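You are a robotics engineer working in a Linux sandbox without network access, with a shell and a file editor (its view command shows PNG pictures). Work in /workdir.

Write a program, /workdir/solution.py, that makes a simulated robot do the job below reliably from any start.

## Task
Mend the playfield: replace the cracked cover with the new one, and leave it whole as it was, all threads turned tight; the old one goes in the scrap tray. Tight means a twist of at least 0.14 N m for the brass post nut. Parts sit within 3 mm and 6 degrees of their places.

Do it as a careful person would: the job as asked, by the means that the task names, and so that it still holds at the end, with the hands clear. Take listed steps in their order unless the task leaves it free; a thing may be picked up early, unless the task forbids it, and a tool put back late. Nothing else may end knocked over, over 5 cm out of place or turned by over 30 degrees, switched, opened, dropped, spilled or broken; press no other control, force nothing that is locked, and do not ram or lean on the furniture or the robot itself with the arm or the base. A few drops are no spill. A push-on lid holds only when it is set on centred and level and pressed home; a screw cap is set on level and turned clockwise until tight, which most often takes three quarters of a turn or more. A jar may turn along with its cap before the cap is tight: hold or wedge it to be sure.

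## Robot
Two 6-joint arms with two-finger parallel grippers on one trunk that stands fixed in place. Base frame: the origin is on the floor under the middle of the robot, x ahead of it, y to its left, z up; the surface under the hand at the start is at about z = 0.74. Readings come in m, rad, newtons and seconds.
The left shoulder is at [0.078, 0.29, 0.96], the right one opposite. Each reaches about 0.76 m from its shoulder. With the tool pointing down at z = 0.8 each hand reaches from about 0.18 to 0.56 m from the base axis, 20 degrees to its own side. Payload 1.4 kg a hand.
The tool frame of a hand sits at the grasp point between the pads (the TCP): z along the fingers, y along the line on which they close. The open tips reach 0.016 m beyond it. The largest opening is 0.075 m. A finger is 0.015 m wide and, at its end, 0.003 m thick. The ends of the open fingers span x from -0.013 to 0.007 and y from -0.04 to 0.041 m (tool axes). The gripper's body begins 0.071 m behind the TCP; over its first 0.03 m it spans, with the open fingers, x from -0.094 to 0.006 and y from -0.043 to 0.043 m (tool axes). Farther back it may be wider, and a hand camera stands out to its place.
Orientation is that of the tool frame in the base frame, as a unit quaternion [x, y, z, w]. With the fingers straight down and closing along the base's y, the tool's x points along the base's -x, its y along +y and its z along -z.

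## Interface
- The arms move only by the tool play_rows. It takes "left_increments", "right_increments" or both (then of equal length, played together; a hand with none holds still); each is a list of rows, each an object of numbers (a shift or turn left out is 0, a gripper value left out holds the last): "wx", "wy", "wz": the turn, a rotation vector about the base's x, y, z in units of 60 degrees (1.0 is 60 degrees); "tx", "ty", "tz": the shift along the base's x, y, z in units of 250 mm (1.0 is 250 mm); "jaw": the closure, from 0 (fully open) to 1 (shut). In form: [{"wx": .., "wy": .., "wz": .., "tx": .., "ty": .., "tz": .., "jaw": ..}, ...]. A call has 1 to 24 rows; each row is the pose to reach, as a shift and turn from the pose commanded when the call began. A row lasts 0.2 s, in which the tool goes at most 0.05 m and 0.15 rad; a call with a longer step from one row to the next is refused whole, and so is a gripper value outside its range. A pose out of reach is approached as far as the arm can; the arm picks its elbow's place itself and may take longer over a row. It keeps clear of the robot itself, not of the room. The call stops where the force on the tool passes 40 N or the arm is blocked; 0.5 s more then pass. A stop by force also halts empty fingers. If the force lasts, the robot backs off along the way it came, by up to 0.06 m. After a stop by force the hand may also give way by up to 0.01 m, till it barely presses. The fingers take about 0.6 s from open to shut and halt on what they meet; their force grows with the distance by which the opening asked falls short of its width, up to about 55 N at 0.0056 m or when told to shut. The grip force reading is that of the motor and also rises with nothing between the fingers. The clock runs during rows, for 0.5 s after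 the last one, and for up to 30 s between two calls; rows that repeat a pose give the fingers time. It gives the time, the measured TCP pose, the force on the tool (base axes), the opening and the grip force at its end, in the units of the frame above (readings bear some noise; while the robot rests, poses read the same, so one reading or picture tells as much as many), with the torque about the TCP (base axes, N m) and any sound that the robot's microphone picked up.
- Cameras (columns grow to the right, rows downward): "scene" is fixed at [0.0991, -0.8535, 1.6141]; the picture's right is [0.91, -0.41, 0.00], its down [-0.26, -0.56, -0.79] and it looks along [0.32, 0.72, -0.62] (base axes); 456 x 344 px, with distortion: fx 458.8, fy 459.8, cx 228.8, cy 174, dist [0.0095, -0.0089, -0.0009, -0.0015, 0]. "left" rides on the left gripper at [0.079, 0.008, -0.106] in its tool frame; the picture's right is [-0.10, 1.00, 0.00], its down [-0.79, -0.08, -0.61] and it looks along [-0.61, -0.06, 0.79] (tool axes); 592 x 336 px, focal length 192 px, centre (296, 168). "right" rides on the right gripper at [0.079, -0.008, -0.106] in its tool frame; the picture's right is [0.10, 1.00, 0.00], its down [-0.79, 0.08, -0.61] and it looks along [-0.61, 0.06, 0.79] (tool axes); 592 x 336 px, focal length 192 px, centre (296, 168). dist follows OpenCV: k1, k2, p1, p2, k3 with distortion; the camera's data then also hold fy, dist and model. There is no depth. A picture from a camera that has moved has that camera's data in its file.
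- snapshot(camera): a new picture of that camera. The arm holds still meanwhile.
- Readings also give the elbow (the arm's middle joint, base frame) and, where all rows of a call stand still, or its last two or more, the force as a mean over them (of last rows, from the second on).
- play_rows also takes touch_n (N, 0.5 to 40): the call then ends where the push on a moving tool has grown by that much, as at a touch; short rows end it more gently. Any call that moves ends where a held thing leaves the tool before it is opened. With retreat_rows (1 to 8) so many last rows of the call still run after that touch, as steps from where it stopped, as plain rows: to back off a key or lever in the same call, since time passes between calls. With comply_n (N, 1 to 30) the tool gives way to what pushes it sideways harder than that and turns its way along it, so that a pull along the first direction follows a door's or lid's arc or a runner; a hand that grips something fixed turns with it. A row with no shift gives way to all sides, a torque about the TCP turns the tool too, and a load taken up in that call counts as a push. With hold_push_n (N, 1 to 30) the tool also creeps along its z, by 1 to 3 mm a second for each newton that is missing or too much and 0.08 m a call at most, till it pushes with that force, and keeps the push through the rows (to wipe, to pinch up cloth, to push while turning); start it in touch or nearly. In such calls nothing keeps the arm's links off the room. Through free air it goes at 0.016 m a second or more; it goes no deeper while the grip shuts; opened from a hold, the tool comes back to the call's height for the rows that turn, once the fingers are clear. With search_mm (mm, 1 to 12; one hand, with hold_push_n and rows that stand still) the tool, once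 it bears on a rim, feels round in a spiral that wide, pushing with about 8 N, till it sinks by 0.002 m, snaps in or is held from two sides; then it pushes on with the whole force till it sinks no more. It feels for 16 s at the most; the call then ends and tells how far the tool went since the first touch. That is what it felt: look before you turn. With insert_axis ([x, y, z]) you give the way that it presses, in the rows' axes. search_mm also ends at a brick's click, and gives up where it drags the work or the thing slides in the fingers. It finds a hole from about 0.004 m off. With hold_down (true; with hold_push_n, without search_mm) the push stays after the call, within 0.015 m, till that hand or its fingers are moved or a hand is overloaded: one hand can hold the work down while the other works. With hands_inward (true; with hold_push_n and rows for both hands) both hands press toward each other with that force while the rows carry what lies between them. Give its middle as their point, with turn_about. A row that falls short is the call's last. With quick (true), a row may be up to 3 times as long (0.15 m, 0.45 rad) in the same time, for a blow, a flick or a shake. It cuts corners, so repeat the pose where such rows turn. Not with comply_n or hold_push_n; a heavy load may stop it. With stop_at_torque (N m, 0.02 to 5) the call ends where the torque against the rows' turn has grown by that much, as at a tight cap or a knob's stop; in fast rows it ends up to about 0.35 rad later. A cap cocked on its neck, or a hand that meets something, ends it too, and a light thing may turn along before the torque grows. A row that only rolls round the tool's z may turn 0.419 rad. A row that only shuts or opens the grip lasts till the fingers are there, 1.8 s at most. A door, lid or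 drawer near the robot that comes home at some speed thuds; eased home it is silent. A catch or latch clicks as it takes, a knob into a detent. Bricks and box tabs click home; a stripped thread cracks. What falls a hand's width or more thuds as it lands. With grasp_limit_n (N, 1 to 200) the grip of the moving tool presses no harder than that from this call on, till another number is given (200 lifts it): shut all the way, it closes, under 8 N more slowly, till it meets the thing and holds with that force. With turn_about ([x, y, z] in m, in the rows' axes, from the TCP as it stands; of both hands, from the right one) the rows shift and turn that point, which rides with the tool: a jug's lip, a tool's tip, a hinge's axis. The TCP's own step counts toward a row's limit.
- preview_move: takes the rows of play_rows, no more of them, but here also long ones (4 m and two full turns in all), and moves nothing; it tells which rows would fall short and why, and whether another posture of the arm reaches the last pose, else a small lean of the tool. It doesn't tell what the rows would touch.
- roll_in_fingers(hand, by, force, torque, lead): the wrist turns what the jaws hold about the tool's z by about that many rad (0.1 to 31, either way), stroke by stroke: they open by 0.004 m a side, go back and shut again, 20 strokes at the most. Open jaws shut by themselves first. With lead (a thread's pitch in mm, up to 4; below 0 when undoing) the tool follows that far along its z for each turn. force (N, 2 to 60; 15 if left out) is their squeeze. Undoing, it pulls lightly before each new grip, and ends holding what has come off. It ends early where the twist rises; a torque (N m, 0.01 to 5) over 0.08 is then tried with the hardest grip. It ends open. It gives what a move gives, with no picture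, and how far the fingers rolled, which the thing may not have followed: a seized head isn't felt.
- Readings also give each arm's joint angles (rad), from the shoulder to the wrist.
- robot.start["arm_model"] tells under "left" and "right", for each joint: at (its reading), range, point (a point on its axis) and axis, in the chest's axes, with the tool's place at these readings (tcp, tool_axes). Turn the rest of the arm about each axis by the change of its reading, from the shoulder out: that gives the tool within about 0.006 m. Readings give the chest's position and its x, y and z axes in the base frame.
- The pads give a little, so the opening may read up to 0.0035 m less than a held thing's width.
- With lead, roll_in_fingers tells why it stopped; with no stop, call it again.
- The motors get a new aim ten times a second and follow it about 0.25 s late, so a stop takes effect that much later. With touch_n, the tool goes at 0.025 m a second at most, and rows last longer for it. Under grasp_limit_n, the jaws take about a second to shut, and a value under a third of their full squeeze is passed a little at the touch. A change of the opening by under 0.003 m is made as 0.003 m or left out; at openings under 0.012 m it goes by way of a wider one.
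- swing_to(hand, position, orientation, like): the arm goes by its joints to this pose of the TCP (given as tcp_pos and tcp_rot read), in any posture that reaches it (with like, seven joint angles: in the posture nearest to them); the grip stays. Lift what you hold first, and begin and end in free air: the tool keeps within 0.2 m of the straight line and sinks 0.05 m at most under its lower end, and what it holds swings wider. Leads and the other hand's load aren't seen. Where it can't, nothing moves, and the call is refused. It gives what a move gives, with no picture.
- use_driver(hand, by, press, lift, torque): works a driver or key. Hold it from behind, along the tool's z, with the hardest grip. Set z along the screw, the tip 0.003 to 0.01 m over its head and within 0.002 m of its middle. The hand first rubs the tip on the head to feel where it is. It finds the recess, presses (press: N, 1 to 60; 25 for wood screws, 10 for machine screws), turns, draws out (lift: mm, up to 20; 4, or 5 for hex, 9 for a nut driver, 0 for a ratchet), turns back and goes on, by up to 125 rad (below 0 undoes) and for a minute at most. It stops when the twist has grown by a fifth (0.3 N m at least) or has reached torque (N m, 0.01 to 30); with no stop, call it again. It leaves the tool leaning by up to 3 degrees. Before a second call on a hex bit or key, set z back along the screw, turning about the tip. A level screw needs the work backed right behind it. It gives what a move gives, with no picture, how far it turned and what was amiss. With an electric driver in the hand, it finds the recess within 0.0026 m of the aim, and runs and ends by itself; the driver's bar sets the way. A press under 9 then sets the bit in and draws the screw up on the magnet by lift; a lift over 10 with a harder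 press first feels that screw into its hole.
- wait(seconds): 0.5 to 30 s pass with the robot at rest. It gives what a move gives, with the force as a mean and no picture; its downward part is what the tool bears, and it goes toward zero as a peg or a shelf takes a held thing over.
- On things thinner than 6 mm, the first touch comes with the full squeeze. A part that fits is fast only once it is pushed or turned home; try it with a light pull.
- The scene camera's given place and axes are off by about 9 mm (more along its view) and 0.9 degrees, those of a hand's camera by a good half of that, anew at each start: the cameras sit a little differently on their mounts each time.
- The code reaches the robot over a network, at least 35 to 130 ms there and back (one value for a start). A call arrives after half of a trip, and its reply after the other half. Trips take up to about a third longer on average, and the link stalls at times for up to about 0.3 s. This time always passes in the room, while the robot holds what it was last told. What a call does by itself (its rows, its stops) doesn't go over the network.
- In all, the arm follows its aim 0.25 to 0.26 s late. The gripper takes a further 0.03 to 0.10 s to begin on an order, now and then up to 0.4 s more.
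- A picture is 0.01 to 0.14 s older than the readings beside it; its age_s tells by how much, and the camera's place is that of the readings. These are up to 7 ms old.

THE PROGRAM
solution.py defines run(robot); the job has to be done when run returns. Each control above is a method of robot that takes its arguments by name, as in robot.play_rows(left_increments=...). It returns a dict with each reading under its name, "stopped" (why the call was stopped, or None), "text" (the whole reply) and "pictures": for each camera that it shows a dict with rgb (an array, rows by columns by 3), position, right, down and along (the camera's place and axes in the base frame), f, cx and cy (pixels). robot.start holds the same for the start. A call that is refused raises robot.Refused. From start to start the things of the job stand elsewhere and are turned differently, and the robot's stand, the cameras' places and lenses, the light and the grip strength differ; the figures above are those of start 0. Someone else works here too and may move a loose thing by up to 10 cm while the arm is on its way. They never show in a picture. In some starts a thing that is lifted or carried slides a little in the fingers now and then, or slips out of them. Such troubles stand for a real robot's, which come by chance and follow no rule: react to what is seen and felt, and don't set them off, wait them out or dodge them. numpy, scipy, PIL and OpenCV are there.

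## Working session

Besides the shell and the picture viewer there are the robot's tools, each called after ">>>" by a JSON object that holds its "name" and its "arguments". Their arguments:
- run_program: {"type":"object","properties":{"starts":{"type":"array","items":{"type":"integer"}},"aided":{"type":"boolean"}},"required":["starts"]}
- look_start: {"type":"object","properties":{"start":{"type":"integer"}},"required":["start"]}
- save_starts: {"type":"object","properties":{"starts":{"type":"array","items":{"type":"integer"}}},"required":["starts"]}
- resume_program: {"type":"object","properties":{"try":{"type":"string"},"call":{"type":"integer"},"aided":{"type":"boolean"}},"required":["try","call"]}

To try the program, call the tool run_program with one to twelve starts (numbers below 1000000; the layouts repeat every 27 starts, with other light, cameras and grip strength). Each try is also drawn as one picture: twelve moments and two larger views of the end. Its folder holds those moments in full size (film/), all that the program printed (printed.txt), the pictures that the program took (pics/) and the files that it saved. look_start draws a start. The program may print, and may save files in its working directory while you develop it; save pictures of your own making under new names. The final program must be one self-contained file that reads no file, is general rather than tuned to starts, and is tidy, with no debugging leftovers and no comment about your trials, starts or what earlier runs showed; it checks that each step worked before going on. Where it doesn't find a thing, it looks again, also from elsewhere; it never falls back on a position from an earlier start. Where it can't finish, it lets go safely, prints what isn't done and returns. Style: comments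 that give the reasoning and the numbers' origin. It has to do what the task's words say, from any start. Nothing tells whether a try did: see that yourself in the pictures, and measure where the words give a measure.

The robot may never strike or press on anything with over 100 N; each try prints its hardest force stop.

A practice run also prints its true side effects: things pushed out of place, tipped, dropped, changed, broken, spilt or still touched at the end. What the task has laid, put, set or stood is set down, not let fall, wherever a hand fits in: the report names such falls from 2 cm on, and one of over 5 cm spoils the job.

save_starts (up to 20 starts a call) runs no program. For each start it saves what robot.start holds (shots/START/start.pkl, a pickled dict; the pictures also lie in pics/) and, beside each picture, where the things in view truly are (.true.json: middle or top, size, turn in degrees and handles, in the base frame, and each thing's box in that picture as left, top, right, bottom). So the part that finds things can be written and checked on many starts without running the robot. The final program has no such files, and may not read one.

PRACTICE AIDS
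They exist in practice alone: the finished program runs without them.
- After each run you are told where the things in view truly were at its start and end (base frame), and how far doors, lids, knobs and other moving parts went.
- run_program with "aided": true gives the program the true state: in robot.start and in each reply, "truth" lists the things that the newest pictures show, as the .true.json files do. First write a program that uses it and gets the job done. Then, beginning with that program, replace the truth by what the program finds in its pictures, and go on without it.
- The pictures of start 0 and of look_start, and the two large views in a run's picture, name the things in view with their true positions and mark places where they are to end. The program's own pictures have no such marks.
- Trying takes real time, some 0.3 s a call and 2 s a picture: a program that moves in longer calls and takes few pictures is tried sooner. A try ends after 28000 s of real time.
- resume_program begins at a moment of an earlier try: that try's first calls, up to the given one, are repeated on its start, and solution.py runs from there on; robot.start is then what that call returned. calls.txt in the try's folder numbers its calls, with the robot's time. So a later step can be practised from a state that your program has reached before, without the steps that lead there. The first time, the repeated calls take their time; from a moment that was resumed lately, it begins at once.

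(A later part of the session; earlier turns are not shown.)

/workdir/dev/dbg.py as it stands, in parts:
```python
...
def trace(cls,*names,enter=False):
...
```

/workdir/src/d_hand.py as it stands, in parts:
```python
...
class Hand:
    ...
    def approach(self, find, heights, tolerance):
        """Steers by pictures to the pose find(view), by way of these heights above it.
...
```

>>> {"name": "run_program", "arguments": {"starts": [403,404,405,408,411,415,418], "aided": true}}

```text
start 403: the program ran to its end; ended at 815 s after 286 calls; force stops 0; side effects: sl cracked is still touched; picture: runs/039_start403/film.png
truly, at the start (base frame, m): new cover middle [0.377, 0.345, 0.755], turned -91.0 degrees; brass post nut middle [0.508, 0.19, 0.803], turned -78.0 degrees; brass post nut middle [0.409, 0.133, 0.803], turned -78.0 degrees; cracked cover middle [0.459, 0.162, 0.794], turned -78.0 degrees; scrap top [0.5, -0.07, 0.744], turned -78.0 degrees; cover rest middle [0.37, 0.351, 0.747], turned -91.0 degrees; scrap tray middle [0.5, -0.07, 0.752], turned -78.0 degrees
truly, at the end (base frame, m): new cover middle [0.377, 0.345, 0.755], turned -91.0 degrees; brass post nut middle [0.484, 0.23, 0.772], turned -35.0 degrees; brass post nut middle [0.382, 0.185, 0.772], turned -145.0 degrees; cracked cover middle [0.276, 0.349, 0.758], turned -22.0 degrees; scrap top [0.5, -0.07, 0.744], turned -78.0 degrees; cover rest middle [0.37, 0.351, 0.747], turned -91.0 degrees; long shooter spring middle [0.538, -0.327, 0.784], turned -78.0 degrees; brass shooter collar middle [0.558, -0.425, 0.755], turned -78.0 degrees; short barrel spring middle [0.548, -0.376, 0.759], turned -78.0 degrees; shooter rod middle [0.586, -0.563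, 0.841], turned -78.0 degrees; spring peg block middle [0.548, -0.376, 0.75], turned -78.0 degrees
[286] [24,-3,20] t15:0 w42| [49,3,15] t16:0 w45| [10,0,18] t31:2 w32| [0,8,24] t19:1 w32| [13,2,18] t13:0 w42|

start 404: the program ran to its end; ended at 1285 s after 429 calls; force stops 0; side effects: sl cracked is still touched; picture: runs/039_start404/film.png
truly, at the start (base frame, m): new cover middle [0.387, 0.243, 0.755], turned -70.0 degrees; brass post nut middle [0.508, 0.119, 0.803], turned -78.0 degrees; brass post nut middle [0.409, 0.062, 0.803], turned -78.0 degrees; cracked cover middle [0.459, 0.091, 0.794], turned -78.0 degrees; scrap top [0.5, -0.14, 0.744], turned -78.0 degrees; cover rest middle [0.378, 0.246, 0.747], turned -70.0 degrees; scrap tray middle [0.5, -0.14, 0.752], turned -78.0 degrees; playfield leaflet middle [0.698, 0.104, 0.873], turned -78.0 degrees
truly, at the end (base frame, m): new cover middle [0.387, 0.243, 0.755], turned -71.0 degrees; brass post nut middle [0.487, 0.158, 0.772], turned -133.0 degrees; brass post nut middle [0.381, 0.113, 0.772], turned -142.0 degrees; cracked cover middle [0.336, 0.12, 0.746], turned -35.0 degrees; scrap top [0.5, -0.14, 0.744], turned -78.0 degrees; cover rest middle [0.378, 0.247, 0.747], turned -71.0 degrees; scrap tray middle [0.5, -0.14, 0.752], turned -78.0 degrees; playfield leaflet middle [0.698, 0.104, 0.873], turned -78.0 degrees
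[429] [4,4,18] t30:8 w48| real [-112,-100,-23] t2:0 w49| real [-102,-106,-20] t1:0 w49| real [-104,-101,-20] t1:0 w48| real [-89,-107,-19] t1:0 w48|

start 405: the program ran to its end; ended at 1029 s after 328 calls; force stops 0; side effects: sl cracked is still touched; picture: runs/039_start405/film.png
truly, at the start (base frame, m): new cover middle [0.388, 0.198, 0.755], turned -79.0 degrees; brass post nut middle [0.543, 0.084, 0.803], turned -78.0 degrees; brass post nut middle [0.445, 0.027, 0.803], turned -78.0 degrees; cracked cover middle [0.494, 0.056, 0.794], turned -78.0 degrees; scrap top [0.535, -0.176, 0.744], turned -78.0 degrees; cover rest middle [0.38, 0.202, 0.747], turned -79.0 degrees; scrap tray middle [0.535, -0.176, 0.752], turned -78.0 degrees; long shooter spring middle [0.573, -0.434, 0.784], turned -78.0 degrees
truly, at the end (base frame, m): new cover middle [0.388, 0.198, 0.755], turned -79.0 degrees; brass post nut middle [0.519, 0.124, 0.772], turned -77.0 degrees; brass post nut middle [0.416, 0.077, 0.772], turned -146.0 degrees; cracked cover middle [0.513, 0.021, 0.779], turned -92.0 degrees; scrap top [0.535, -0.176, 0.744], turned -78.0 degrees; scrap tray middle [0.535, -0.176, 0.752], turned -78.0 degrees; cover rest middle [0.38, 0.202, 0.747], turned -79.0 degrees; playfield leaflet middle [0.734, 0.069, 0.873], turned -78.0 degrees
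[328] [42,6,16] t16:0 w49| [18,-7,21] t17:1 w32| [40,10,15] t16:0 w49| [7,15,15] t26:FAIL w0|

start 408: the program ran to its end; ended at 755 s after 272 calls; force stops 5, the hardest at 61 N; side effects: none; picture: runs/039_start408/film.png
truly, at the start (base frame, m): new cover middle [0.491, 0.381, 0.755], turned -66.0 degrees; brass post nut middle [0.543, 0.226, 0.803], turned -78.0 degrees; brass post nut middle [0.445, 0.169, 0.803], turned -78.0 degrees; cracked cover middle [0.494, 0.197, 0.794], turned -78.0 degrees; scrap top [0.535, -0.034, 0.744], turned -78.0 degrees; cover rest middle [0.482, 0.384, 0.747], turned -66.0 degrees; scrap tray middle [0.535, -0.034, 0.752], turned -78.0 degrees
truly, at the end (base frame, m): new cover middle [0.491, 0.381, 0.755], turned -66.0 degrees; brass post nut middle [0.519, 0.264, 0.772], turned -138.0 degrees; brass post nut middle [0.419, 0.219, 0.772], turned -140.0 degrees; cracked cover middle [0.292, 0.384, 0.741], turned -78.0 degrees; scrap top [0.535, -0.034, 0.744], turned -78.0 degrees; cover rest middle [0.482, 0.384, 0.747], turned -66.0 degrees; brass shooter collar middle [0.593, -0.39, 0.755], turned -78.0 degrees; short barrel spring middle [0.583, -0.341, 0.759], turned -78.0 degrees; long shooter spring middle [0.573, -0.292, 0.784], turned -78.0 degrees; spring peg block middle [0.583, -0.341, 0.75], turned -78.0 degrees; shooter housing middle [0.651, -0.674, 0.762], turned -78.0 degrees
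[272] [49,19,2] t0:0 w37| [17,-4,20] t16:FAIL w45|

start 411: the program ran to its end; ended at 699 s after 261 calls; force stops 0; side effects: sl cracked is still touched; picture: runs/039_start411/film.png
truly, at the start (base frame, m): new cover middle [0.381, 0.187, 0.755], turned -101.0 degrees; brass post nut middle [0.508, 0.049, 0.803], turned -78.0 degrees; brass post nut middle [0.409, -0.008, 0.803], turned -78.0 degrees; cracked cover middle [0.459, 0.02, 0.794], turned -78.0 degrees; scrap top [0.5, -0.211, 0.744], turned -78.0 degrees; cover rest middle [0.375, 0.195, 0.747], turned -101.0 degrees; scrap tray middle [0.5, -0.211, 0.752], turned -78.0 degrees; playfield leaflet middle [0.698, 0.034, 0.873], turned -78.0 degrees
truly, at the end (base frame, m): new cover middle [0.381, 0.187, 0.755], turned -101.0 degrees; brass post nut middle [0.489, 0.088, 0.772], turned -119.0 degrees; brass post nut middle [0.383, 0.041, 0.772], turned -130.0 degrees; cracked cover middle [0.479, -0.036, 0.794], turned -89.0 degrees; scrap top [0.5, -0.211, 0.744], turned -78.0 degrees; scrap tray middle [0.5, -0.211, 0.752], turned -78.0 degrees; playfield leaflet middle [0.698, 0.034, 0.873], turned -78.0 degrees; cover rest middle [0.375, 0.195, 0.747], turned -101.0 degrees
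[261] [16,2,20] t18:1 w38| [14,-1,19] t14:1 w39| [37,10,16] t15:0 w44| [12,8,18] t13:1 w32| [16,-3,19] t16:1 w38|

start 415: the program ran to its end; ended at 2183 s after 437 calls; force stops 0; side effects: none; picture: runs/039_start415/film.png
truly, at the start (base frame, m): new cover middle [0.518, 0.351, 0.755], turned -56.0 degrees; brass post nut middle [0.579, 0.19, 0.803], turned -78.0 degrees; brass post nut middle [0.48, 0.133, 0.803], turned -78.0 degrees; cracked cover middle [0.529, 0.162, 0.794], turned -78.0 degrees; scrap top [0.571, -0.07, 0.744], turned -78.0 degrees; cover rest middle [0.509, 0.353, 0.747], turned -56.0 degrees; scrap tray middle [0.571, -0.07, 0.752], turned -78.0 degrees
truly, at the end (base frame, m): new cover middle [0.518, 0.351, 0.755], turned -56.0 degrees; brass post nut middle [0.556, 0.23, 0.772], turned -77.0 degrees; brass post nut middle [0.457, 0.183, 0.772], turned -139.0 degrees; cracked cover middle [0.537, 0.12, 0.775], turned 122.0 degrees; scrap top [0.571, -0.07, 0.744], turned -78.0 degrees; cover rest middle [0.509, 0.353, 0.747], turned -56.0 degrees; long shooter spring middle [0.608, -0.327, 0.784], turned -78.0 degrees; short barrel spring middle [0.618, -0.376, 0.759], turned -78.0 degrees; brass shooter collar middle [0.628, -0.425, 0.755], turned -78.0 degrees; spring peg block middle [0.618, -0.376, 0.75], turned -78.0 degrees
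[437] [16,-2,21] t16:2 w48| [9,7,24] t31:3 w42| NF

start 418: the program ran to its end; ended at 2697 s after 570 calls; force stops 0; side effects: none; picture: runs/039_start418/film.png
truly, at the start (base frame, m): new cover middle [0.489, 0.161, 0.755], turned -62.0 degrees; brass post nut middle [0.543, 0.013, 0.803], turned -78.0 degrees; brass post nut middle [0.445, -0.044, 0.803], turned -78.0 degrees; cracked cover middle [0.494, -0.015, 0.794], turned -78.0 degrees; scrap top [0.535, -0.247, 0.744], turned -78.0 degrees; cover rest middle [0.48, 0.163, 0.747], turned -62.0 degrees; scrap tray middle [0.535, -0.247, 0.752], turned -78.0 degrees
truly, at the end (base frame, m): new cover middle [0.489, 0.161, 0.755], turned -62.0 degrees; brass post nut middle [0.524, 0.05, 0.772], turned -15.0 degrees; brass post nut middle [0.418, 0.006, 0.772], turned -83.0 degrees; cracked cover middle [0.503, -0.038, 0.773], turned -82.0 degrees; scrap top [0.535, -0.247, 0.744], turned -78.0 degrees; scrap tray middle [0.535, -0.247, 0.752], turned -78.0 degrees; playfield leaflet middle [0.734, -0.002, 0.873], turned -78.0 degrees; cover rest middle [0.48, 0.163, 0.747], turned -62.0 degrees
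[570] [17,-5,20] t16:1 w32| [17,-2,20] t16:0 w43| [13,5,18] t13:1 w32| [32,10,16] t16:0 w44| [-1,-12,9] t37:FAIL w0|
```

```bash
cd /workdir; cat > dev/tc4.sh <<'E'
#!/bin/bash
grep -v "no anchor\|>>\|calibrate\|tray\|held \(True\|False\)\|changed by as much" runs/$1/trace.txt | awk -F'[][ ]' -v a=$2 -v b=$3 '$2>=a && $2<=b' | sed 's/ t[0-9]*\] */] /; s/Trying again: //; s/approach.*\(\[[^[]*\]\)$/ap \1/; s/  */ /g; s/the fingers did not fit round a cover/nofit/; s/the \(left\|right\) hand does not get to its place/noplace/' | cut -c1-${4:-110} | tr '\n' ';'; echo
E
chmod +x dev/tc4.sh; echo 408; dev/tc4.sh 039_start408 130 300 150; echo 405; dev/tc4.sh 039_start405 190 330; echo 415; dev/tc4.sh 039_start415 100 300;  echo 418; dev/tc4.sh 039_start418 250 600 | cut -c1-1800
```

```text
408
[130] ap [-1.9 1.1 -2.7];[133] take_cover left lean 35 held [16.6 -8.7 6.4] w 0.037;[135] DROP [11. 3. 59.];[147] ap [ 0.4 -0.9 -1.9];[150] take_cover left lean 10 held [29.1 -7.9 -7.4] w 0.032;[154] lower [-260. -140. -11.] tilt 0;[163] !! play_rows [' so far: 1, the hardest at 61 N', 'ed in row 3 (left hand): the force on the tool passed its limit at 61 N (the readings are from;[166] ap [ 0.9 1.1 -6.9];[166] ** noplace;[175] !! play_rows [' so far: 2, the hardest at 61 N', 'ed in row 3 (left hand): the force on the tool passed its limit at 57 N (the readings are from;[177] !! play_rows [' so far: 3, the hardest at 61 N', 'ed in row 2 (left hand): the force on the tool passed its limit at 50 N (the readings are from;[177] ap [ 0.8 0.3 -4.9];[177] ** the left arm stopped: stopped in row 2 (left hand): the force on the tool passed its limit at 50 N (the readings are from after the stop); th;[182] !! play_rows ["hand out of reach, approached as far as the arm can: row 15 (row 15: the arm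 would meet the robot's body; short by 0.024 m and 0.;[183] !! play_rows ["hand out of reach, approached as far as the arm can: row 1 (row 1: the arm would meet the robot's body; short by 0.023 m and 0.0 ;[184] !! play_rows ["hand out of reach, approached as far as the arm can: row 1 (row 1: the arm would meet the robot's body; short by 0.022 m and 0.0 ;[184] ** a place is out of the left arm's reach;[196] ap [ 0.2 -1.1 -7. ];[196] ** noplace;[205] !! play_rows [' so far: 4, the hardest at 61 N', 'ed in row 3 (left hand): the force on the tool passed its limit at 61 N (the readings are from;[207] !! play_rows [' so far: 5, the hardest at 61 N', 'ed in row 2 (left hand): the force on the tool passed its limit at 44 N (the readings are from;[207] ap [-0.1 0.1 -6.7];[207] ** the left arm stopped: stopped in row 2 (left hand): the force on the tool passed its limit at 44 N (the readings are from after the stop); th;[219] ap [-0.1 0.6 -4. ];[221] !! play_rows [' so far: 5, the hardest at 61 N', 'ed in row 1 (left hand): the held thing left the tool; the commanded pose is now the measured ;[221] ** the left hand lost what it held;[233] ap [-1. -0.4 -7.2];[233] ** noplace;[245] ap [ 0.2 0.2 -7. ];[245] ** noplace;[254] !! play_rows ["hand out of reach, approached as far as the arm can: row 1 (row 1: the arm would meet the robot's body; short by 0.007 m and 0.0 ;[256] !! play_rows ["hand out of reach, approached as far as the arm can: row 1 (row 1: the arm would meet the robot's body; short by 0.003 m and 0.0 ;[258] !! play_rows ["hand out of reach, approached as far as the arm can: row 1 (row 1: the arm would meet the robot's body; short by 0.003 m and 0.0 ;[260] !! play_rows ["hand out of reach, approached as far as the arm can: row 1 (row 1: the arm would meet the robot's body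; short by 0.003 m and 0.0 ;[262] !! play_rows ["hand out of reach, approached as far as the arm can: row 2 (row 2: the arm would meet the robot's body; short by 0.003 m and 0.0 ;[263] ap [ -1.5 0.5 -13.5];[263] ** noplace;[265] !! play_rows ["hand out of reach, approached as far as the arm can: row 1 (row 1: the arm would meet the robot's body; short by 0.012 m and 0.0 ;[266] !! play_rows ["hand out of reach, approached as far as the arm can: row 1 (row 1: the arm would meet the robot's body; short by 0.025 m and 0.0 ;[267] !! play_rows ["hand out of reach, approached as far as the arm can: row 1 (row 1: the arm would meet the robot's body; short by 0.022 m and 0.0 ;[270] !! play_rows ["hand out of reach, approached as far as the arm can: row 13 (row 13: the arm would meet the robot's body; short by 0.02 m and 0.0;[271] !! play_rows ["hand out of reach, approached as far as the arm can: row 1 (row 1: the arm would meet the robot's body; short by 0.022 m and 0.0 ;[272] !! play_rows ["hand out of reach, approached as far as the arm can: row 1 (row 1: the arm would meet the robot's body; short by 0.021 m and 0.0 ;[272] ** a place is out of the left arm's reach;[272] ** [49,19,2] t0:0 w37| [17,-4,20] t16:FAIL w45|;
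405
[197] ap [ 0.4 -0.4 0.6];[200] take_cover right lean 16 held [-20.1 -11.7 15.2] w 0.049;[202] DROP [ 1. 4. 64.];[214] ap [-4.3 -6.1 -4.4];[214] ** noplace;[229] ap [-0.7 -0.5 -3.7];[231] !! play_rows ['ed in row 5 (left hand): the held thing left the tool; the commanded pose is now the meas;[231] ** the left hand lost what it held;[244] ap [-3.3 -7.7 -4.6];[244] ** noplace;[254] ap [-4.3 -6.2 -5.4];[254] ** noplace;[266] ap [-1.7 -6.4 -4.2];[266] DRAG [ 2. 19. 14.] [18. 36.] right;[268] ** nofit;[278] ap [-4.1 -4.4 -4.6];[278] DRAG [ 2. 18. 15.] [18. 36.] right;[280] ** nofit;[290] ap [-3.6 -7. -4.5];[290] ** noplace;[304] ap [-3. -6.8 -2.8];[304] DRAG [ 3. 18. 16.] [18. 36.] right;[306] ** nofit;[318] ap [-4. -6.9 -3.4];[318] ** noplace;[328] ap [-2.8 -5.8 -5.4];[328] ** noplace;[328] ** [42,6,16] t16:0 w49| [18,-7,21] t17:1 w32| [40,10,15] t16:0 w49| [7,15,15] t26:FAIL w0|;
415
[111] pulls 16 [1.2, 1.3, 1.5, 10.4] 1.600;[114] lower [-96. 45. -2.] tilt 0;[116] park_nut [-96. 45. 0.] tilt 0 lean 25;[127] ap [-0.5 0.3 -0.6];[130] take_cover right lean 40 held [-15.8 -11.5 23.2] w 0.049;[131] DROP [12. 4. 56.];[147] ap [-0.3 -0.3 -5.1];[147] DRAG [16. -2. 21.] [18. 35.] left;[149] ** nofit;[161] ap [-4.3 -6.2 -3.4];[161] ** noplace;[173] ap [-0.2 -1.1 -3.6];[176] take_cover left lean 19 held [31. -8.2 -0.5] w 0.032;[180] lower [-180. -140. -15.] tilt 0;[196] ap [-1.4 -0.4 -2.4];[199] take_cover right lean 45 held [ -8.5 -12.4 28.1] w 0.048;[201] DROP [-11. 4. 56.];[219] ap [-0.8 -1. -1.3];[219] DRAG [ 9. 7. 24.] [18. 35.] left;[221] ** nofit;[228] !! play_rows ["hand out of reach, approached as far as the arm can: row 7 (row 7: the arm can't take tha;[272] approach;[272] ** a cover is not where it was;
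418
[251] take_cover right lean 19 held [29.3 -9.2 -9.1] w 0.032;[253] DROP [32. 5. 44.];[265] ap [-0.2 -0.7 -0.3];[268] take_cover right lean 11 held [-4.8 -8.9 6.5] w 0.044;[270] DROP [-13. 6. 57.];[286] ap [ 0.4 -2.7 -19.5];[286] ** noplace;[336] ap [0.3 0.6 0.7];[337] ** the fingers missed a cover;[351] ap [ 0.5 -1.6 -23.5];[351] ** noplace;[362] ap [-8.5 -0.3 -8.5];[362] ** noplace;[376] ap [-4.9 0.5 -2.7];[376] DRAG [-10. 9. 9.] [ 8. 39.] right;[378] ** nofit;[410] ap [-5.3 0.7 -1.8];[410] DRAG [-10. 10. 10.] [18. 36.] right;[412] ** nofit;[464] ap [-3.8 0.5 -2.7];[464] DRAG [-10. 10. 10.] [18. 36.] right;[466] ** nofit;[478] ap [-3.7 0.6 -2.7];[478] DRAG [-10. 10. 10.] [18. 36.] right;[480] ** nofit;[512] ap [-4.2 0.9 -2.6];[512] DRAG [-10. 11. 10.] [18. 36.] right;[514] ** nofit;[568] ap [-5.9 0.4 -2.3];[568] DRAG [-10. 11. 10.] [18. 36.] right;[570] ** nofit;[570] ** [17,-5,20] t16:1 w32| [17,-2,20] t16:0 w43| [13,5,18] t13:1 w32| [32,10,16] t16:0 w44| [-1,-12,9] t37;
```

```bash
cd /workdir; ls; wc -l src/*.py solution.py old/final_036.py; diff -r src old/src_036; cat mkfinal.sh
```

```text
__pycache__
dev
mk.sh
mkfinal.sh
old
pics
runs
shots
solution.py
src
start0
v
   162 src/a_geom.py
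   205 src/b_models.py
   383 src/c_vision.py
   286 src/d_hand.py
   199 src/e_wrench.py
   719 src/f_job.py
  2126 solution.py
  1953 old/final_036.py
  6033 total
diff -r src/f_job.py old/src_036/f_job.py
115,116c115
<         The fingers stay 4 cm short of the place, which brings it to the middle of the picture. The hand
<         at work has learnt its errors best, so it rather turns aside than leaves the look to the other one.
---
>         The fingers stay 4 cm short of the place, which brings it to the middle of the picture.
119,121c118,120
<             for hand, aside, lean in itertools.product(hands, (0, 0.6, -0.6, 1.2, -1.2), (0, *LEANS)):
<                 pose = tool_pose(above, hand.linkage.outward(above) + turn + aside, lean, [-0.04, 0, 0.01])
<                 cost = 2 * abs(lean - LEANS[0]) + 0.3 * abs(aside) + 0.8 * (hand is not self.hand)
---
>             for hand, lean in itertools.product(hands, (0, *LEANS)):
>                 pose = tool_pose(above, hand.linkage.outward(above) + turn, lean, [-0.04, 0, 0.01])
>                 cost = 2 * abs(lean - LEANS[0]) + 0.4 * (hand is not self.hand)
#!/bin/bash
cat src/[a-y]_*.py > solution.py; python3 -m py_compile solution.py; python3 dev/unused.py solution.py
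```

```bash
cd /workdir; cat src/f_job.py
```

```text
# ---------------------------------------------------------------- what is in the way

class Room:
    """Convex solids round the things that a hand must not hit, by name."""

    def __init__(self):
        self.hulls = {}

    def put(self, name, pose, solids):
        self.hulls[name] = [ConvexHull(apply(pose, solid)) for solid in solids]

    def distance(self, points):
        """The least distance from these points to any of the solids; below 0 inside one."""
        return min((points @ hull.equations[:, :3].T + hull.equations[:, 3]).max(1).min()
                   for hulls in self.hulls.values() for hull in hulls)

    def clearance(self, points):
        """The distance on the level to the things that reach up to these points; below 0 where they overlap."""
        walls = [hull.equations[abs(hull.equations[:, 2]) < 0.9]
                 for hulls in self.hulls.values() for hull in hulls if hull.max_bound[2] > points[:, 2].min()]
        return min((points @ wall[:, :3].T + wall[:, 3]).max(1).min() for wall in walls)

    def ground(self, point, names):
        """Height of the table, or of the uppermost of these things, at this place."""
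        return max((hull.max_bound[2] for name in names for hull in self.hulls.get(name, [])
                    if (hull.equations @ [*point[:2], hull.max_bound[2] - 0.5 * MM, 1]).max() < 0), default=TABLE)


def best(options):
    """Of (merit, cost, *plan), the plan with the most merit less cost; None if none has merit."""
    options = [option for option in options if option[0] > 0]
    return max(options, key=lambda option: option[0] - option[1])[2:] if options else None


# ---------------------------------------------------------------- the job

# Places in the playfield's frame (mm). The nuts wait on its blue and red corners, a short
# and low way from their studs, or else on the table in front of it.
PARKING = [(-96, 45), (-72, -66), (-96, -12), (0, -125), (-60, -125), (60, -125)]
BENCHES = list(itertools.product((-260, -180, -100, -20, 60, 140), (-140, -190)))  # free table to turn a nut over on
# With a picture some 30 cm across, these cover all of the table that the arms reach round the playfield.
LOOKOUTS = [(-40, -20), (-60, -160), (-200, -60), (-180, 70), (70, 30), (90, -140), (200, 0), (-210, -190)]
# Grips across a cover, as point (mm) and heading in its frame, opening (mm) and cost: between its two long
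# edges, which passes between the rest's rails; from the pin's corner to the edge opposite; and, for
# tight corners, with just 6 mm to spare on each side and ever nearer its narrow end.
COVER_GRIPS = [((-8, -5), 99.2, 66, 0), ((-5.4, -23), 106, 66, 0.1),
               ((-8, -5), 99.2, 57, 0.4), ((-11, 13), 99.2, 51, 0.5), ((-14, 31), 99.2, 45, 0.7)]
COVER_LEANS = np.r_[np.radians([-15, 0]), LEANS]
FACE_DOWN = np.diag([-1.0, 1.0, -1.0, 1.0])


class Job:
    """Each step first looks how things stand, so that it can simply be run again after a mishap."""

    def __init__(self, robot):
        self.robot = robot
        self.hands = self.left, self.right = Hand(robot, "left"), Hand(robot, "right")
        self.hand = self.left  # the hand at work; the other one is parked
        self.room = Room()
        self.field = self.seat = None
        self.attempt = 0  # counts the tries of a step, so that each can come at it from another side
        self.tried = []  # the grips that have come to nothing in this step
        self.seen = {}  # last known poses: "tray", the "old" and "new" cover, and the loose nuts by their studs
        self.parked = set()  # the studs whose nuts were left upright on a parking place

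    # -- getting about

    def spot(self, x, y):
        """The point on the playfield or the table at x, y (mm) in the playfield's frame."""
        point = apply(self.field, [x * MM, y * MM, 0])
        return np.r_[point[:2], self.room.ground(point, ["slab"])]

    def park(self):
        """High and out to its own side, with its camera toward the work."""
        side = np.sign(self.hand.linkage.base[1])
        self.hand.travel(tool_pose([0.29, 0.48 * side, 0.97], -0.35 * side, 0), CLEAR + 0.04, FULL_OPENING)

    def use(self, hand):
        if hand is not self.hand:
            self.park()
            self.hand = hand
        return hand

    def merit(self, hand, grip, opening):
        """How well a hand gets at a pose: 1 with 0.2 rad left in each joint and 9 mm round the fingers,
        0 with 0.05 rad or 1 mm; the body, whose shape is less sure, needs 5 mm more.
        The tips' nearness to the ground below them is no fault."""
        room = (hand.room(grip, raised(grip, 0.035)) - 0.05) / 0.15
        if room < -0.25 or grip[1, 3] * np.sign(hand.linkage.base[1]) < -0.28:  # the other hand is parked beyond that
            return -1
        fingers, body = apply(grip, finger_points(opening)), apply(grip, BODY)
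        fingers[:, 2] = np.maximum(fingers[:, 2], self.room.ground(apply(grip, PAD), ["slab"]) + 0.01)
        free = min(self.room.distance(fingers), self.room.distance(body) - 5 * MM, body[:, 2].min() - TABLE)
        return min(1, room, (free - MM) / (8 * MM))

    def repeats(self, grip):
        """How many failed grips are like this one."""
        return sum(norm(gap(grip, other) / np.repeat([3 * MM, 0.2], 3)) < 1 for other in self.tried)

    def stances(self, hand, point, leans, headings=()):
        """(cost, heading, lean) for a hand at this point, these headings included.

        Steep and straight ahead costs least at first; later tries prefer a side, for a new view.
        """
        out = hand.linkage.outward(point)
        liked = (0, 0.8, -0.8)[self.attempt % 3]
        turns = np.r_[np.radians(np.arange(-105, 106, 15)), wrap(np.array(headings) - out)]
        change = 0.3 * (hand is not self.hand)
        return [(0.5 * abs(lean - LEANS[0]) + 0.15 * abs(turn - liked) + change, out + turn, lean)
                for turn in turns for lean in leans]

    def lookouts(self, near):
        """(view, place) from 13 cm above the table: at near, then all round, then from the sides.

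        The fingers stay 4 cm short of the place, which brings it to the middle of the picture. The hand
        at work has learnt its errors best, so it rather turns aside than leaves the look to the other one.
        """
        def options(hands, above, turn):
            for hand, aside, lean in itertools.product(hands, (0, 0.6, -0.6, 1.2, -1.2), (0, *LEANS)):
                pose = tool_pose(above, hand.linkage.outward(above) + turn + aside, lean, [-0.04, 0, 0.01])
                cost = 2 * abs(lean - LEANS[0]) + 0.3 * abs(aside) + 0.8 * (hand is not self.hand)
                yield self.merit(hand, pose, FULL_OPENING), cost, hand, pose
        places = [near] + sorted((self.spot(*place) for place in LOOKOUTS), key=lambda place: norm(place - near))
        for turn, place in itertools.product(np.roll((0, -0.8, 0.8), self.attempt), places):
            empty = self.hand.held is None
            plan = best(options(self.hands if empty else [self.hand], np.r_[place[:2], TABLE + 0.13], turn))
            if plan:
                self.use(plan[0]).travel(plan[1], CLEAR, FULL_OPENING if empty else None)
                yield self.hand.look(), place

    def carry(self, target):
        """Takes the held thing to target, gently and just 8 mm clear of all: should it slip, it has not far to fall."""
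        hand = self.hand

        def clear(T):
            while min(self.room.distance(hand.laden(T)), hand.bottom(T) - TABLE) < 8 * MM:
                T = raised(T, 2 * MM)
            return T[2, 3]
        way = [hand.goal(), *hand.line(hand.goal(), target, 0.012)]
        heights = maximum_filter1d([clear(T) for T in way], 3)  # a step early and late, since the arm cuts corners
        if not hand.move(*(hand.eased(raised(T, z - T[2, 3])) for T, z in zip(way, heights)), target, step=0.015):
            hand.travel(target, CLEAR, step=0.015)

    def lower(self, target, depth):
        """Brings the held thing over target, and then down till it would reach to this height."""
        hand = self.hand
        target = raised(target, depth - hand.bottom(target))
        self.carry(raised(target, 0.015))
        view = hand.look()
        if view.fix:
            hand.nudge(gap(target, view.tool), 4 * MM, rest=1)
        else:  # without the playfield in sight the height is some millimetres less sure, so it feels for the ground
            hand.nudge(gap(raised(target, -5 * MM), view.tool), 4 * MM, rest=1, touch_n=10)
        return target @ hand.held

    def recover(self, thing):
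        """After a mishap the hand keeps what it still holds, or else opens; then it rises."""
        hand = self.hand
        self.parked.discard(thing)
        if hand.held is not None:
            self.seen[thing] = hand.pose() @ hand.held
            if not hand.lost_load():
                return hand.nudge(0.015 * UP, 5 * MM)
        hand.release(min(max(hand.opening() + 0.012, NUT_OPENING), FULL_OPENING))

    def withdraw(self):
        """Lowers whatever is still held till it touches something, lets go, and takes the hand clear."""
        hand = self.hand
        if hand.held is not None:
            hand.nudge((TABLE - hand.bottom(hand.goal())) * UP, 6 * MM, touch_n=10)
            hand.release(min(hand.opening() + 0.015, FULL_OPENING))
        self.park()
        return True

    # -- first looks

    def find_playfield(self):
        """By the scene camera; should the arms hide it there, by the hands' cameras or with the arms aside."""
        def pictures():
            cameras = ("scene", "left", "right")
            yield from (self.robot.start["pictures"][camera] for camera in cameras)
            for self.hand in (self.right, self.left):
                self.park()
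            yield from (self.robot.snapshot(camera=camera)["pictures"][camera] for camera in cameras)
        middle = frame(None, [0.45, 0.05, FIELD_TOP])  # 0.3 m round this takes in all that the arms can work on
        for picture in pictures():
            _, found = best_match(locate(View(picture), PLAYFIELD, middle, 0.3, 3 * MM, 60))
            if found is not None:
                return level([*found[:2, 3], FIELD_TOP], yaw_of(found))
        raise Failed("the playfield was not found")

    def survey(self):
        """Finds the playfield and gauges both hands by it. The playfield then defines the room's frame."""
        self.field = self.find_playfield()
        self.seen["old"] = self.seat = self.field @ frame(None, SEAT * MM)
        self.room.put("slab", self.field, [SLAB])
        self.room.put("fittings", self.field, [*FITTINGS, *STUDS.values(), LEAFLET])
        for hand in self.hands:
            hand.field, pictures = self.field, [self.robot.start["pictures"][hand.side]]
            while not hand.calibrate(pictures):
                if len(pictures) > 4:
                    raise Failed(f"the {hand.side} camera does not show its fingers")
                hand.nudge([0, 0, 0, 0, 0, 0.3 * (-1) ** len(pictures) * len(pictures)])
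                pictures.append(self.robot.snapshot(camera=hand.side)["pictures"][hand.side])
            hand.anchor(hand.view(pictures[0]))
        return True

    def find_parts(self):
        """Nothing is taken apart before the tray and the new cover are known to be there.

        Each hand begins its search on its own side of the playfield.
        """
        self.use(self.right)
        self.find_tray(self.spot(200, 0))
        self.use(self.left)
        self.find_new_cover(np.r_[self.spot(-200, -30)[:2], REST_TOP + COVER_THICK])
        return True

    # -- nuts

    def within(self, point):
        """In front of the leaflet and its pictures, and short of the other work on the table."""
        x, y, _ = apply(inv(self.field), point)
        return abs(x) < 0.36 and -0.3 < y < 0.14

    def feet(self, view, pixel):
        """The places where a nut may rest whose head shows at this pixel, give or take 6 mm."""
        feet = [view.on_level(pixel, z + HEAD[2]) - HEAD for z in (TABLE, FIELD_TOP, COVER_TOP)]
        return [foot for foot in feet if self.within(foot) and any(
            abs(self.room.ground(foot[:2] + d * MM, ["slab", "fittings"]) - foot[2]) < MM for d in corners(6, 6))]

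    def other_nuts(self, post):
        """The heads of the other nut, if it is loose; it is noted as in the way."""
        nuts = [self.seen[other] for other in (FAR, NEAR) if other != post and other in self.seen]
        self.room.put("nuts", np.eye(4), [apply(nut, NUT) for nut in nuts])
        return [apply(nut, HEAD) for nut in nuts]

    def nut_view(self, view):
        """The view without the nuts on their studs, and without the tray and the rest, which may pass for brass."""
        view = view.without(self.field, [STUDS[post] for post in STUDS if post not in self.seen])
        return view.without(self.seen["tray"], [TRAY]).without(self.seen.get("rest", self.seen["tray"]), [REST])

    def nut_signs(self, view):
        """Where a picture suggests the head of a loose nut, the likeliest first.

        Wood and shade are seldom as rich as brass. Close looks follow, so 60 % of a nut's score will do.
        """
        view = self.nut_view(view)
        signs = [best_match(match for foot in self.feet(view, pixel)
                            for match in match_nut(view, resting_nuts(foot)[::3], 0.01))
                 for pixel in blobs(warm_mask(view, (0.3, 1.0), 0.78), 12)[:20]]
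        return [apply(nut, HEAD) for score, nut in sorted(signs, key=lambda sign: -sign[0]) if score > 170]

    def close_looks(self, point):
        """Views from three sides with nothing in the line of sight, the fingers open some 4 cm above the point."""
        def options(turn):
            for hand, height, aside, lean in itertools.product(self.hands, (0.04, 0.07), (0, 0.3, -0.3), ALL_LEANS[:5]):
                pose = grip_pose(point + height * UP, hand.linkage.outward(point) + turn + aside, lean)
                sight = point + np.outer(np.arange(10, 60, 5) * MM, unit((pose @ hand.mount)[:3, 3] - point))
                cost = 2 * (hand is not self.hand) + abs(lean - 0.3) + abs(aside) + 20 * height
                yield min(self.merit(hand, pose, FULL_OPENING), self.room.distance(sight) / (3 * MM)), cost, hand, pose
        for turn in (-0.9, 0, 0.9):
            plan = best(options(turn))
            if plan:
                self.use(plan[0]).travel(plan[1], CLEAR, FULL_OPENING)
                yield self.nut_view(self.hand.look())

    def inspect(self, view, sign):
        """Pose of the nut of which a view gave this sign, or None if close looks find none.

        One picture tells neither how high a nut lies nor, for certain, which way up. The views
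        have to agree on 80 % of a nut's score, and on a little less with each failed try.
        """
        views = list(self.close_looks(sign))
        score, nut = best_match(judge(views, self.feet(view, view.project(sign))))
< truncated lines 276-436 >
... inv(wrench.pose(0, 0)) @ frame(None, wrench.foot), NUT
        if not caught:
            raise Failed("a nut's thread does not catch")
        wrench.run_down()
        rise = wrench.look_over(wrench.right, wrench.left)
        if rise is not None and rise > THREAD / 2:
            wrench.look_over(wrench.left, wrench.right)
            wrench.undo(rise)
            raise Failed("a nut sticks on its thread")
        wrench.tighten()
        self.seen.pop(post)
        return True

    def retighten(self, post):
        """Two nuts clamp one cover, so tightening the second can leave the first slack: both are gone over again."""
        wrench = self.wrench(post)
        if self.hand.held is not None or wrench.look_over(wrench.right, wrench.left) is None:
            return self.put_nut_on(post)
        wrench.tighten()
        return True

    # -- covers

    def find_tray(self, near):
        """Looks for the tray, and notes its walls as in the way."""
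        for view, _ in self.lookouts(near):
            tray = self.tray_in(view)
            if tray is not None:
                self.seen["tray"] = tray
                return self.room.put("tray", tray, TRAY_WALLS)
        raise Failed("the scrap tray was not found")

    def tray_in(self, view):
        return find_tray(self.hand.past_load(view), self.seen.get("tray", level(self.spot(200, 0), yaw_of(self.field))))

    def find_cover(self, outline, near, kinds=()):
        """Pose of a cover that lies level on something or, having slipped, face down or propped up.

        kinds: (outline, plane) for further ways in which it may look.
        """
        ways = [(np.eye(3), z + COVER_THICK) for z in (TABLE, REST_TOP, FIELD_TOP, COVER_TOP - COVER_THICK)]
        ways += [(FACE_DOWN[:3, :3], z) for z in (TABLE, FIELD_TOP)]
        ways += [(rot(0.45 * rot(k * np.pi / 3 * UP)[0]), FIELD_TOP) for k in range(6)]
        for view, place in self.lookouts(near):
            planes = [(outline, frame(R, [*place[:2], z])) for R, z in ways]
            matches = (match for kind in [*kinds, *planes] for match in locate(view, *kind, 0.14, 1.4 * MM, 40))
            _, cover = best_match((count, pose) for count, pose in matches
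                                  if self.within(pose[:3, 3]) and apply(pose, COVER)[:, 2].min() > TABLE - 0.012
                                  and looks_new(view, pose) == (outline is NEW_COVER))
            if cover is not None:
                return cover
        raise Failed("a cover was not found")

    def find_new_cover(self, near):
        """Also notes its rest, which lies hidden under it at first and is light enough for a falling cover to shift."""
        cover = self.seen["new"] = self.find_cover(NEW_COVER, near)
        self.room.put("cover", cover, [COVER])
        resting = abs(cover[2, 3] - REST_TOP - COVER_THICK) < 5 * MM and tilt_of(cover) < 0.08
        if resting:
            self.seen.setdefault("rest", level([*cover[:2, 3], REST_TOP + COVER_THICK], yaw_of(cover)))
        elif "rest" in self.seen and not self.seated(cover):
            rest = find_rest(self.hand.look().without(self.field, [SLAB]).without(cover, [COVER]), self.seen["rest"])
            self.seen["rest"] = self.seen["rest"] if rest is None else rest
        if "rest" in self.seen:
            self.room.put("rest", self.seen["rest"], RAILS if resting else [*RAILS, PLATE])

    def cover_grips(self, cover):
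        """(cost, tool pose, opening) for the ways to take a cover by its edges, also where it lies propped up.

        The tips reach 5.5 mm below its underside, so as not to ride up over it, or just press on the ground.
        The jaws follow a slope by half at most, or the ground under the lower finger would lift the upper one off.
        """
        for (point, heading, opening, cost), turn in itertools.product(COVER_GRIPS, (0, 180)):
            middle = apply(cover, np.r_[point, -1.5] * MM)
            across = cover[:3, :3] @ rot(np.radians(heading + turn) * UP)[:, 1]
            slope = np.arcsin(across[2])
            for roll, lean in itertools.product((slope / 2, 0) if abs(slope) > 0.1 else (slope,), COVER_LEANS):
                depth = 7 * MM + 0.024 * abs(slope - roll)
                grip = (level(middle, np.arctan2(-across[0], across[1])) @ frame(rot([roll, 0, 0]))
                        @ grip_pose((tip_depth(lean) - depth) * UP, 0, lean))
                fingers = np.split(apply(grip, finger_points(opening * MM)), 2)
                tips = [finger[finger[:, 2].argmin()] for finger in fingers]
                lift = max(0, *(self.room.ground(tip, ["slab", "rest"]) - 2 * MM - tip[2] for tip in tips))
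                if lift < 7.5 * MM:
                    yield cost + abs(lean - LEANS[0]) + 0.5 * abs(roll), raised(grip, lift), opening * MM

    def cover_plan(self, cover, places):
        """(hand, tool pose, opening) for a grip that can also lay the cover at one of these poses, or None."""
        def options():
            for (cost, grip, opening), hand in itertools.product(self.cover_grips(cover), self.hands):
                merit = self.merit(hand, grip, opening)
                if merit > 0:
                    ends = (self.merit(hand, place @ inv(cover) @ grip, LET_GO) for place in places)
                    merit = min(merit, max(ends, default=0))
                yield merit, cost + self.repeats(grip) + 0.1 * (hand is not self.hand), hand, grip, opening
        return best(options())

    def stages(self, places):
        """Poses on the free table from which a hand can take a cover to one of these poses."""
        poses = [level(self.spot(*place) + COVER_THICK * UP, yaw_of(self.field) + turn)
                 for place in BENCHES for turn in (0, 1, -1)]
        poses = [pose @ FACE_DOWN if places[0][2, 2] < 0 else pose for pose in poses]
        return [pose for pose in poses
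                if self.room.distance(apply(pose, COVER)) > 0.016 and self.cover_plan(pose, places)]

    def drag_cover(self, cover):
        """Draws a cover 4 cm toward the most room, with the shut fingers' tips pressed 4 mm (8 N) into its face."""
        middle = apply(cover, np.r_[HOLES.mean(0), 0] * MM)
        edges = apply(raised(cover, 4 * MM), COVER[len(COVER) // 2:])  # its top edge, lifted clear of what it lies on
        shifts = [0.04 * rot(way * UP)[:, 0] for way in np.arange(24) * np.pi / 12]

        def freedom(shift):  # 15 mm is room enough for a finger
            return np.mean([min(self.room.clearance(edges + part * shift), 0.015) for part in (0.3, 0.6, 1)])

        def options():
            for hand, shift in itertools.product(self.hands, sorted(shifts, key=freedom)[-4:]):
                gain = 300 * freedom(shift)
                for cost, heading, lean in self.stances(hand, middle, LEANS[::2]):
                    grip = grip_pose(middle + (tip_depth(lean) - 4 * MM) * UP, heading, lean)
                    merit = min(self.merit(hand, T, 0) for T in (grip, moved(grip, shift)))
                    yield merit, cost - gain, hand, grip, shift
        plan = best(options())
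        if plan:
            hand, grip, shift = plan
            self.use(hand).travel(raised(grip, 0.035), CLEAR, 0)
            hand.approach(lambda view: grip, (0.014, 0), 4 * MM)
            hand.nudge(shift, 6 * MM, rest=1, touch_n=20)
            hand.nudge(0.015 * UP)

    def take_cover(self, name, outline, places):
        """Picks a cover up in a grip that serves for one of these poses, or else for a stage on the way."""
        cover, looks = self.seen[name], itertools.count()

        def follow(view):
            found = refit(view, outline, self.seen[name])
            if found is None or norm(gap(found, self.seen[name])[:3]) > 0.012:
                if next(looks) == 0 and cover is not self.seat:  # from closer up the fingers may hide too much of it
                    raise Failed("a cover is not where it was")
            elif cover is not self.seat:
                self.seen[name] = found
                next(looks)
            return self.seen[name] @ inv(cover) @ grip
        self.other_nuts(None)
        plan = self.cover_plan(cover, places) or self.cover_plan(cover, self.stages(places))
        if plan is None:
            self.drag_cover(cover)
            raise Failed("the fingers did not fit round a cover")
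        hand, grip, opening = plan
        self.tried.append(grip)
        self.use(hand).travel(raised(grip, 0.04), CLEAR, opening)
        hand.approach(follow, (0.014, 0), 2.5 * MM)
        hand.jaws(0, grasp_limit_n=20)
        if not 0.025 < hand.opening() < 0.058:
            raise Failed("the fingers missed a cover")
        hand.held, hand.shape = inv(grip) @ cover, COVER
        hand.nudge(0.018 * UP, 4 * MM)
        self.see_held(outline, hand.look())

    def aim_cover(self, name, places):
        """The tool pose that lays the held cover at one of these poses. If there is none
        in this grip, the cover is laid on the table, to be taken anew."""
        def choose(places):  # the grip was planned with a margin, some of which may be used up
            poses = [place @ inv(hand.held) for place in places]
            return best((self.merit(hand, pose, LET_GO) + 0.25, 0, pose) for pose in poses)
        hand = self.hand
        plan = choose(places)
        if plan:
            return plan[0]
        plan = choose(self.stages(places))
        if plan is None:
            raise Failed("no place was found for a cover")
        self.seen[name] = self.lower(plan[0], TABLE)
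        hand.release(LET_GO)
        return None

    def see_held(self, outline, view):
        """Notes how the cover now sits in the fingers."""
        cover = refit(view, outline, view.tool @ self.hand.held, (5 * MM, 0.15))
        if cover is not None:
            self.hand.held = inv(view.tool) @ cover
        return cover is not None

    def beds(self):
        """The old cover's poses as it is let go in the tray; 6 mm off the middle sideways centres the fingers."""
        way_up = FACE_DOWN if self.seen["old"][2, 2] < 0 else np.eye(4)
        middle = raised(self.seen["tray"], COVER_THICK + 7.5 * MM)
        return [middle @ frame(rot(yaw * UP)) @ way_up @ frame(None, [6 * MM, along, 0])
                for yaw in (0, np.pi) for along in (0, 7 * MM, -7 * MM)]

    def scrap_old_cover(self):
        """Done when a picture shows the old cover lying in the tray."""
        if self.hand.held is None:
            self.find_tray(self.seen["tray"][:3, 3])
            scrapped = SCRAPPED_COVER, raised(self.seen["tray"], COVER_THICK)
            cover = self.find_cover(OLD_COVER, self.seen["old"][:3, 3], [scrapped])
            if np.all(np.abs(apply(inv(self.seen["tray"]) @ cover, COVER)) < [0.06, 0.09, 0.014]):  # within its walls
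                return True
            self.seen["old"] = self.seat if self.seated(cover, 2) else cover
            self.take_cover("old", OLD_COVER, self.beds())
        hand, target = self.hand, self.aim_cover("old", self.beds())
        if target is None:
            return False
        self.carry(raised(target, 0.04))
        view = hand.look()
        cover, tray, before = target @ hand.held, self.tray_in(view), self.seen["tray"]
        self.see_held(OLD_COVER, view)
        if tray is None or norm(gap(tray, before)[:3]) > 0.012:
            self.find_tray(before[:3, 3])
            if norm(gap(self.seen["tray"], before)[:3]) > 0.012:
                return False
        # The tips stay just off the floor, so as not to drag the tray; the cover is let go some 7 mm above it.
        self.seen["old"] = self.lower(moved(target, gap(cover, target @ hand.held)[:3]), TRAY_FLOOR + 2 * MM)
        hand.release(LET_GO)
        return False

    def seated(self, cover, slack=1):
        """With a slack of 1, well within the 3 mm and 6 degrees that the task allows."""
        error = gap(cover, self.seat) / slack
        return norm(error[:2]) < 2.5 * MM and abs(error[2]) < 2.2 * MM and norm(error[3:]) < np.radians(2.5)

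    def fit_new_cover(self):
        """Done when a picture, taken with the fingers off it, shows the new cover on its seat."""
        if self.hand.held is None:
            self.find_new_cover(self.seen["new"][:3, 3])
            if self.seated(self.seen["new"]):
                return True
            if self.seen["new"][2, 2] < 0:
                raise Failed("the new cover lies face down")
            self.room.put("cover", self.seen["new"], [])
            self.take_cover("new", NEW_COVER, [self.seat])
        if self.aim_cover("new", [self.seat]) is None:
            return False
        hand, above = self.hand, STUD_HEIGHT + COVER_THICK + 4 * MM

        def over_studs(view):
            if not self.see_held(NEW_COVER, view):
                raise Failed("the new cover does not show in the fingers")
            return raised(self.seat, above) @ inv(hand.held)
        self.carry(raised(self.seat, above + 3 * MM) @ inv(hand.held))
        hand.approach(over_studs, (), 0.9 * MM)
        hand.nudge(-(above + 1.5 * MM) * UP, 3 * MM, rest=1)
        view = hand.look(learn=False)
        over_studs(view)
        self.seen["new"] = view.tool @ hand.held
        if self.seen["new"][2, 3] > COVER_TOP + 5 * MM:
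            raise Failed("the new cover does not go over the studs")
        hand.release(LET_GO)
        return False

    # -- the whole

    def achieve(self, step, thing=None):
        """Runs a step, which handles this thing, till it tells that it is done or has failed ten times."""
        self.attempt, self.tried, troubled = 0, [], False
        for _ in range(24):
            try:
                if troubled:
                    self.recover(thing)
                troubled = False
                if step():
                    return True
            except Failed as trouble:
                print("Trying again:", trouble)
                self.attempt, troubled = self.attempt + 1, True
                if self.attempt == 10:
                    break
        return False


def run(robot):
    job = Job(robot)
    steps = [("find the playfield", job.survey), ("find the tray and the new cover", job.find_parts),
             ("take off the near nut", lambda: job.take_nut_off(NEAR), NEAR),
             ("take off the far nut", lambda: job.take_nut_off(FAR), FAR),
             ("scrap the old cover", job.scrap_old_cover, "old"), ("fit the new cover", job.fit_new_cover, "new"),
             ("put on the far nut", lambda: job.put_nut_on(FAR), FAR),
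             ("put on the near nut", lambda: job.put_nut_on(NEAR), NEAR),
             ("tighten the far nut again", lambda: job.retighten(FAR), FAR),
             ("tighten the near nut again", lambda: job.retighten(NEAR), NEAR)]
    for k, (_, *step) in enumerate(steps):
        if not job.achieve(*step):
            print("Not done:", ", ".join(name for name, *_ in steps[k:]))
            break
    job.achieve(job.withdraw)
```

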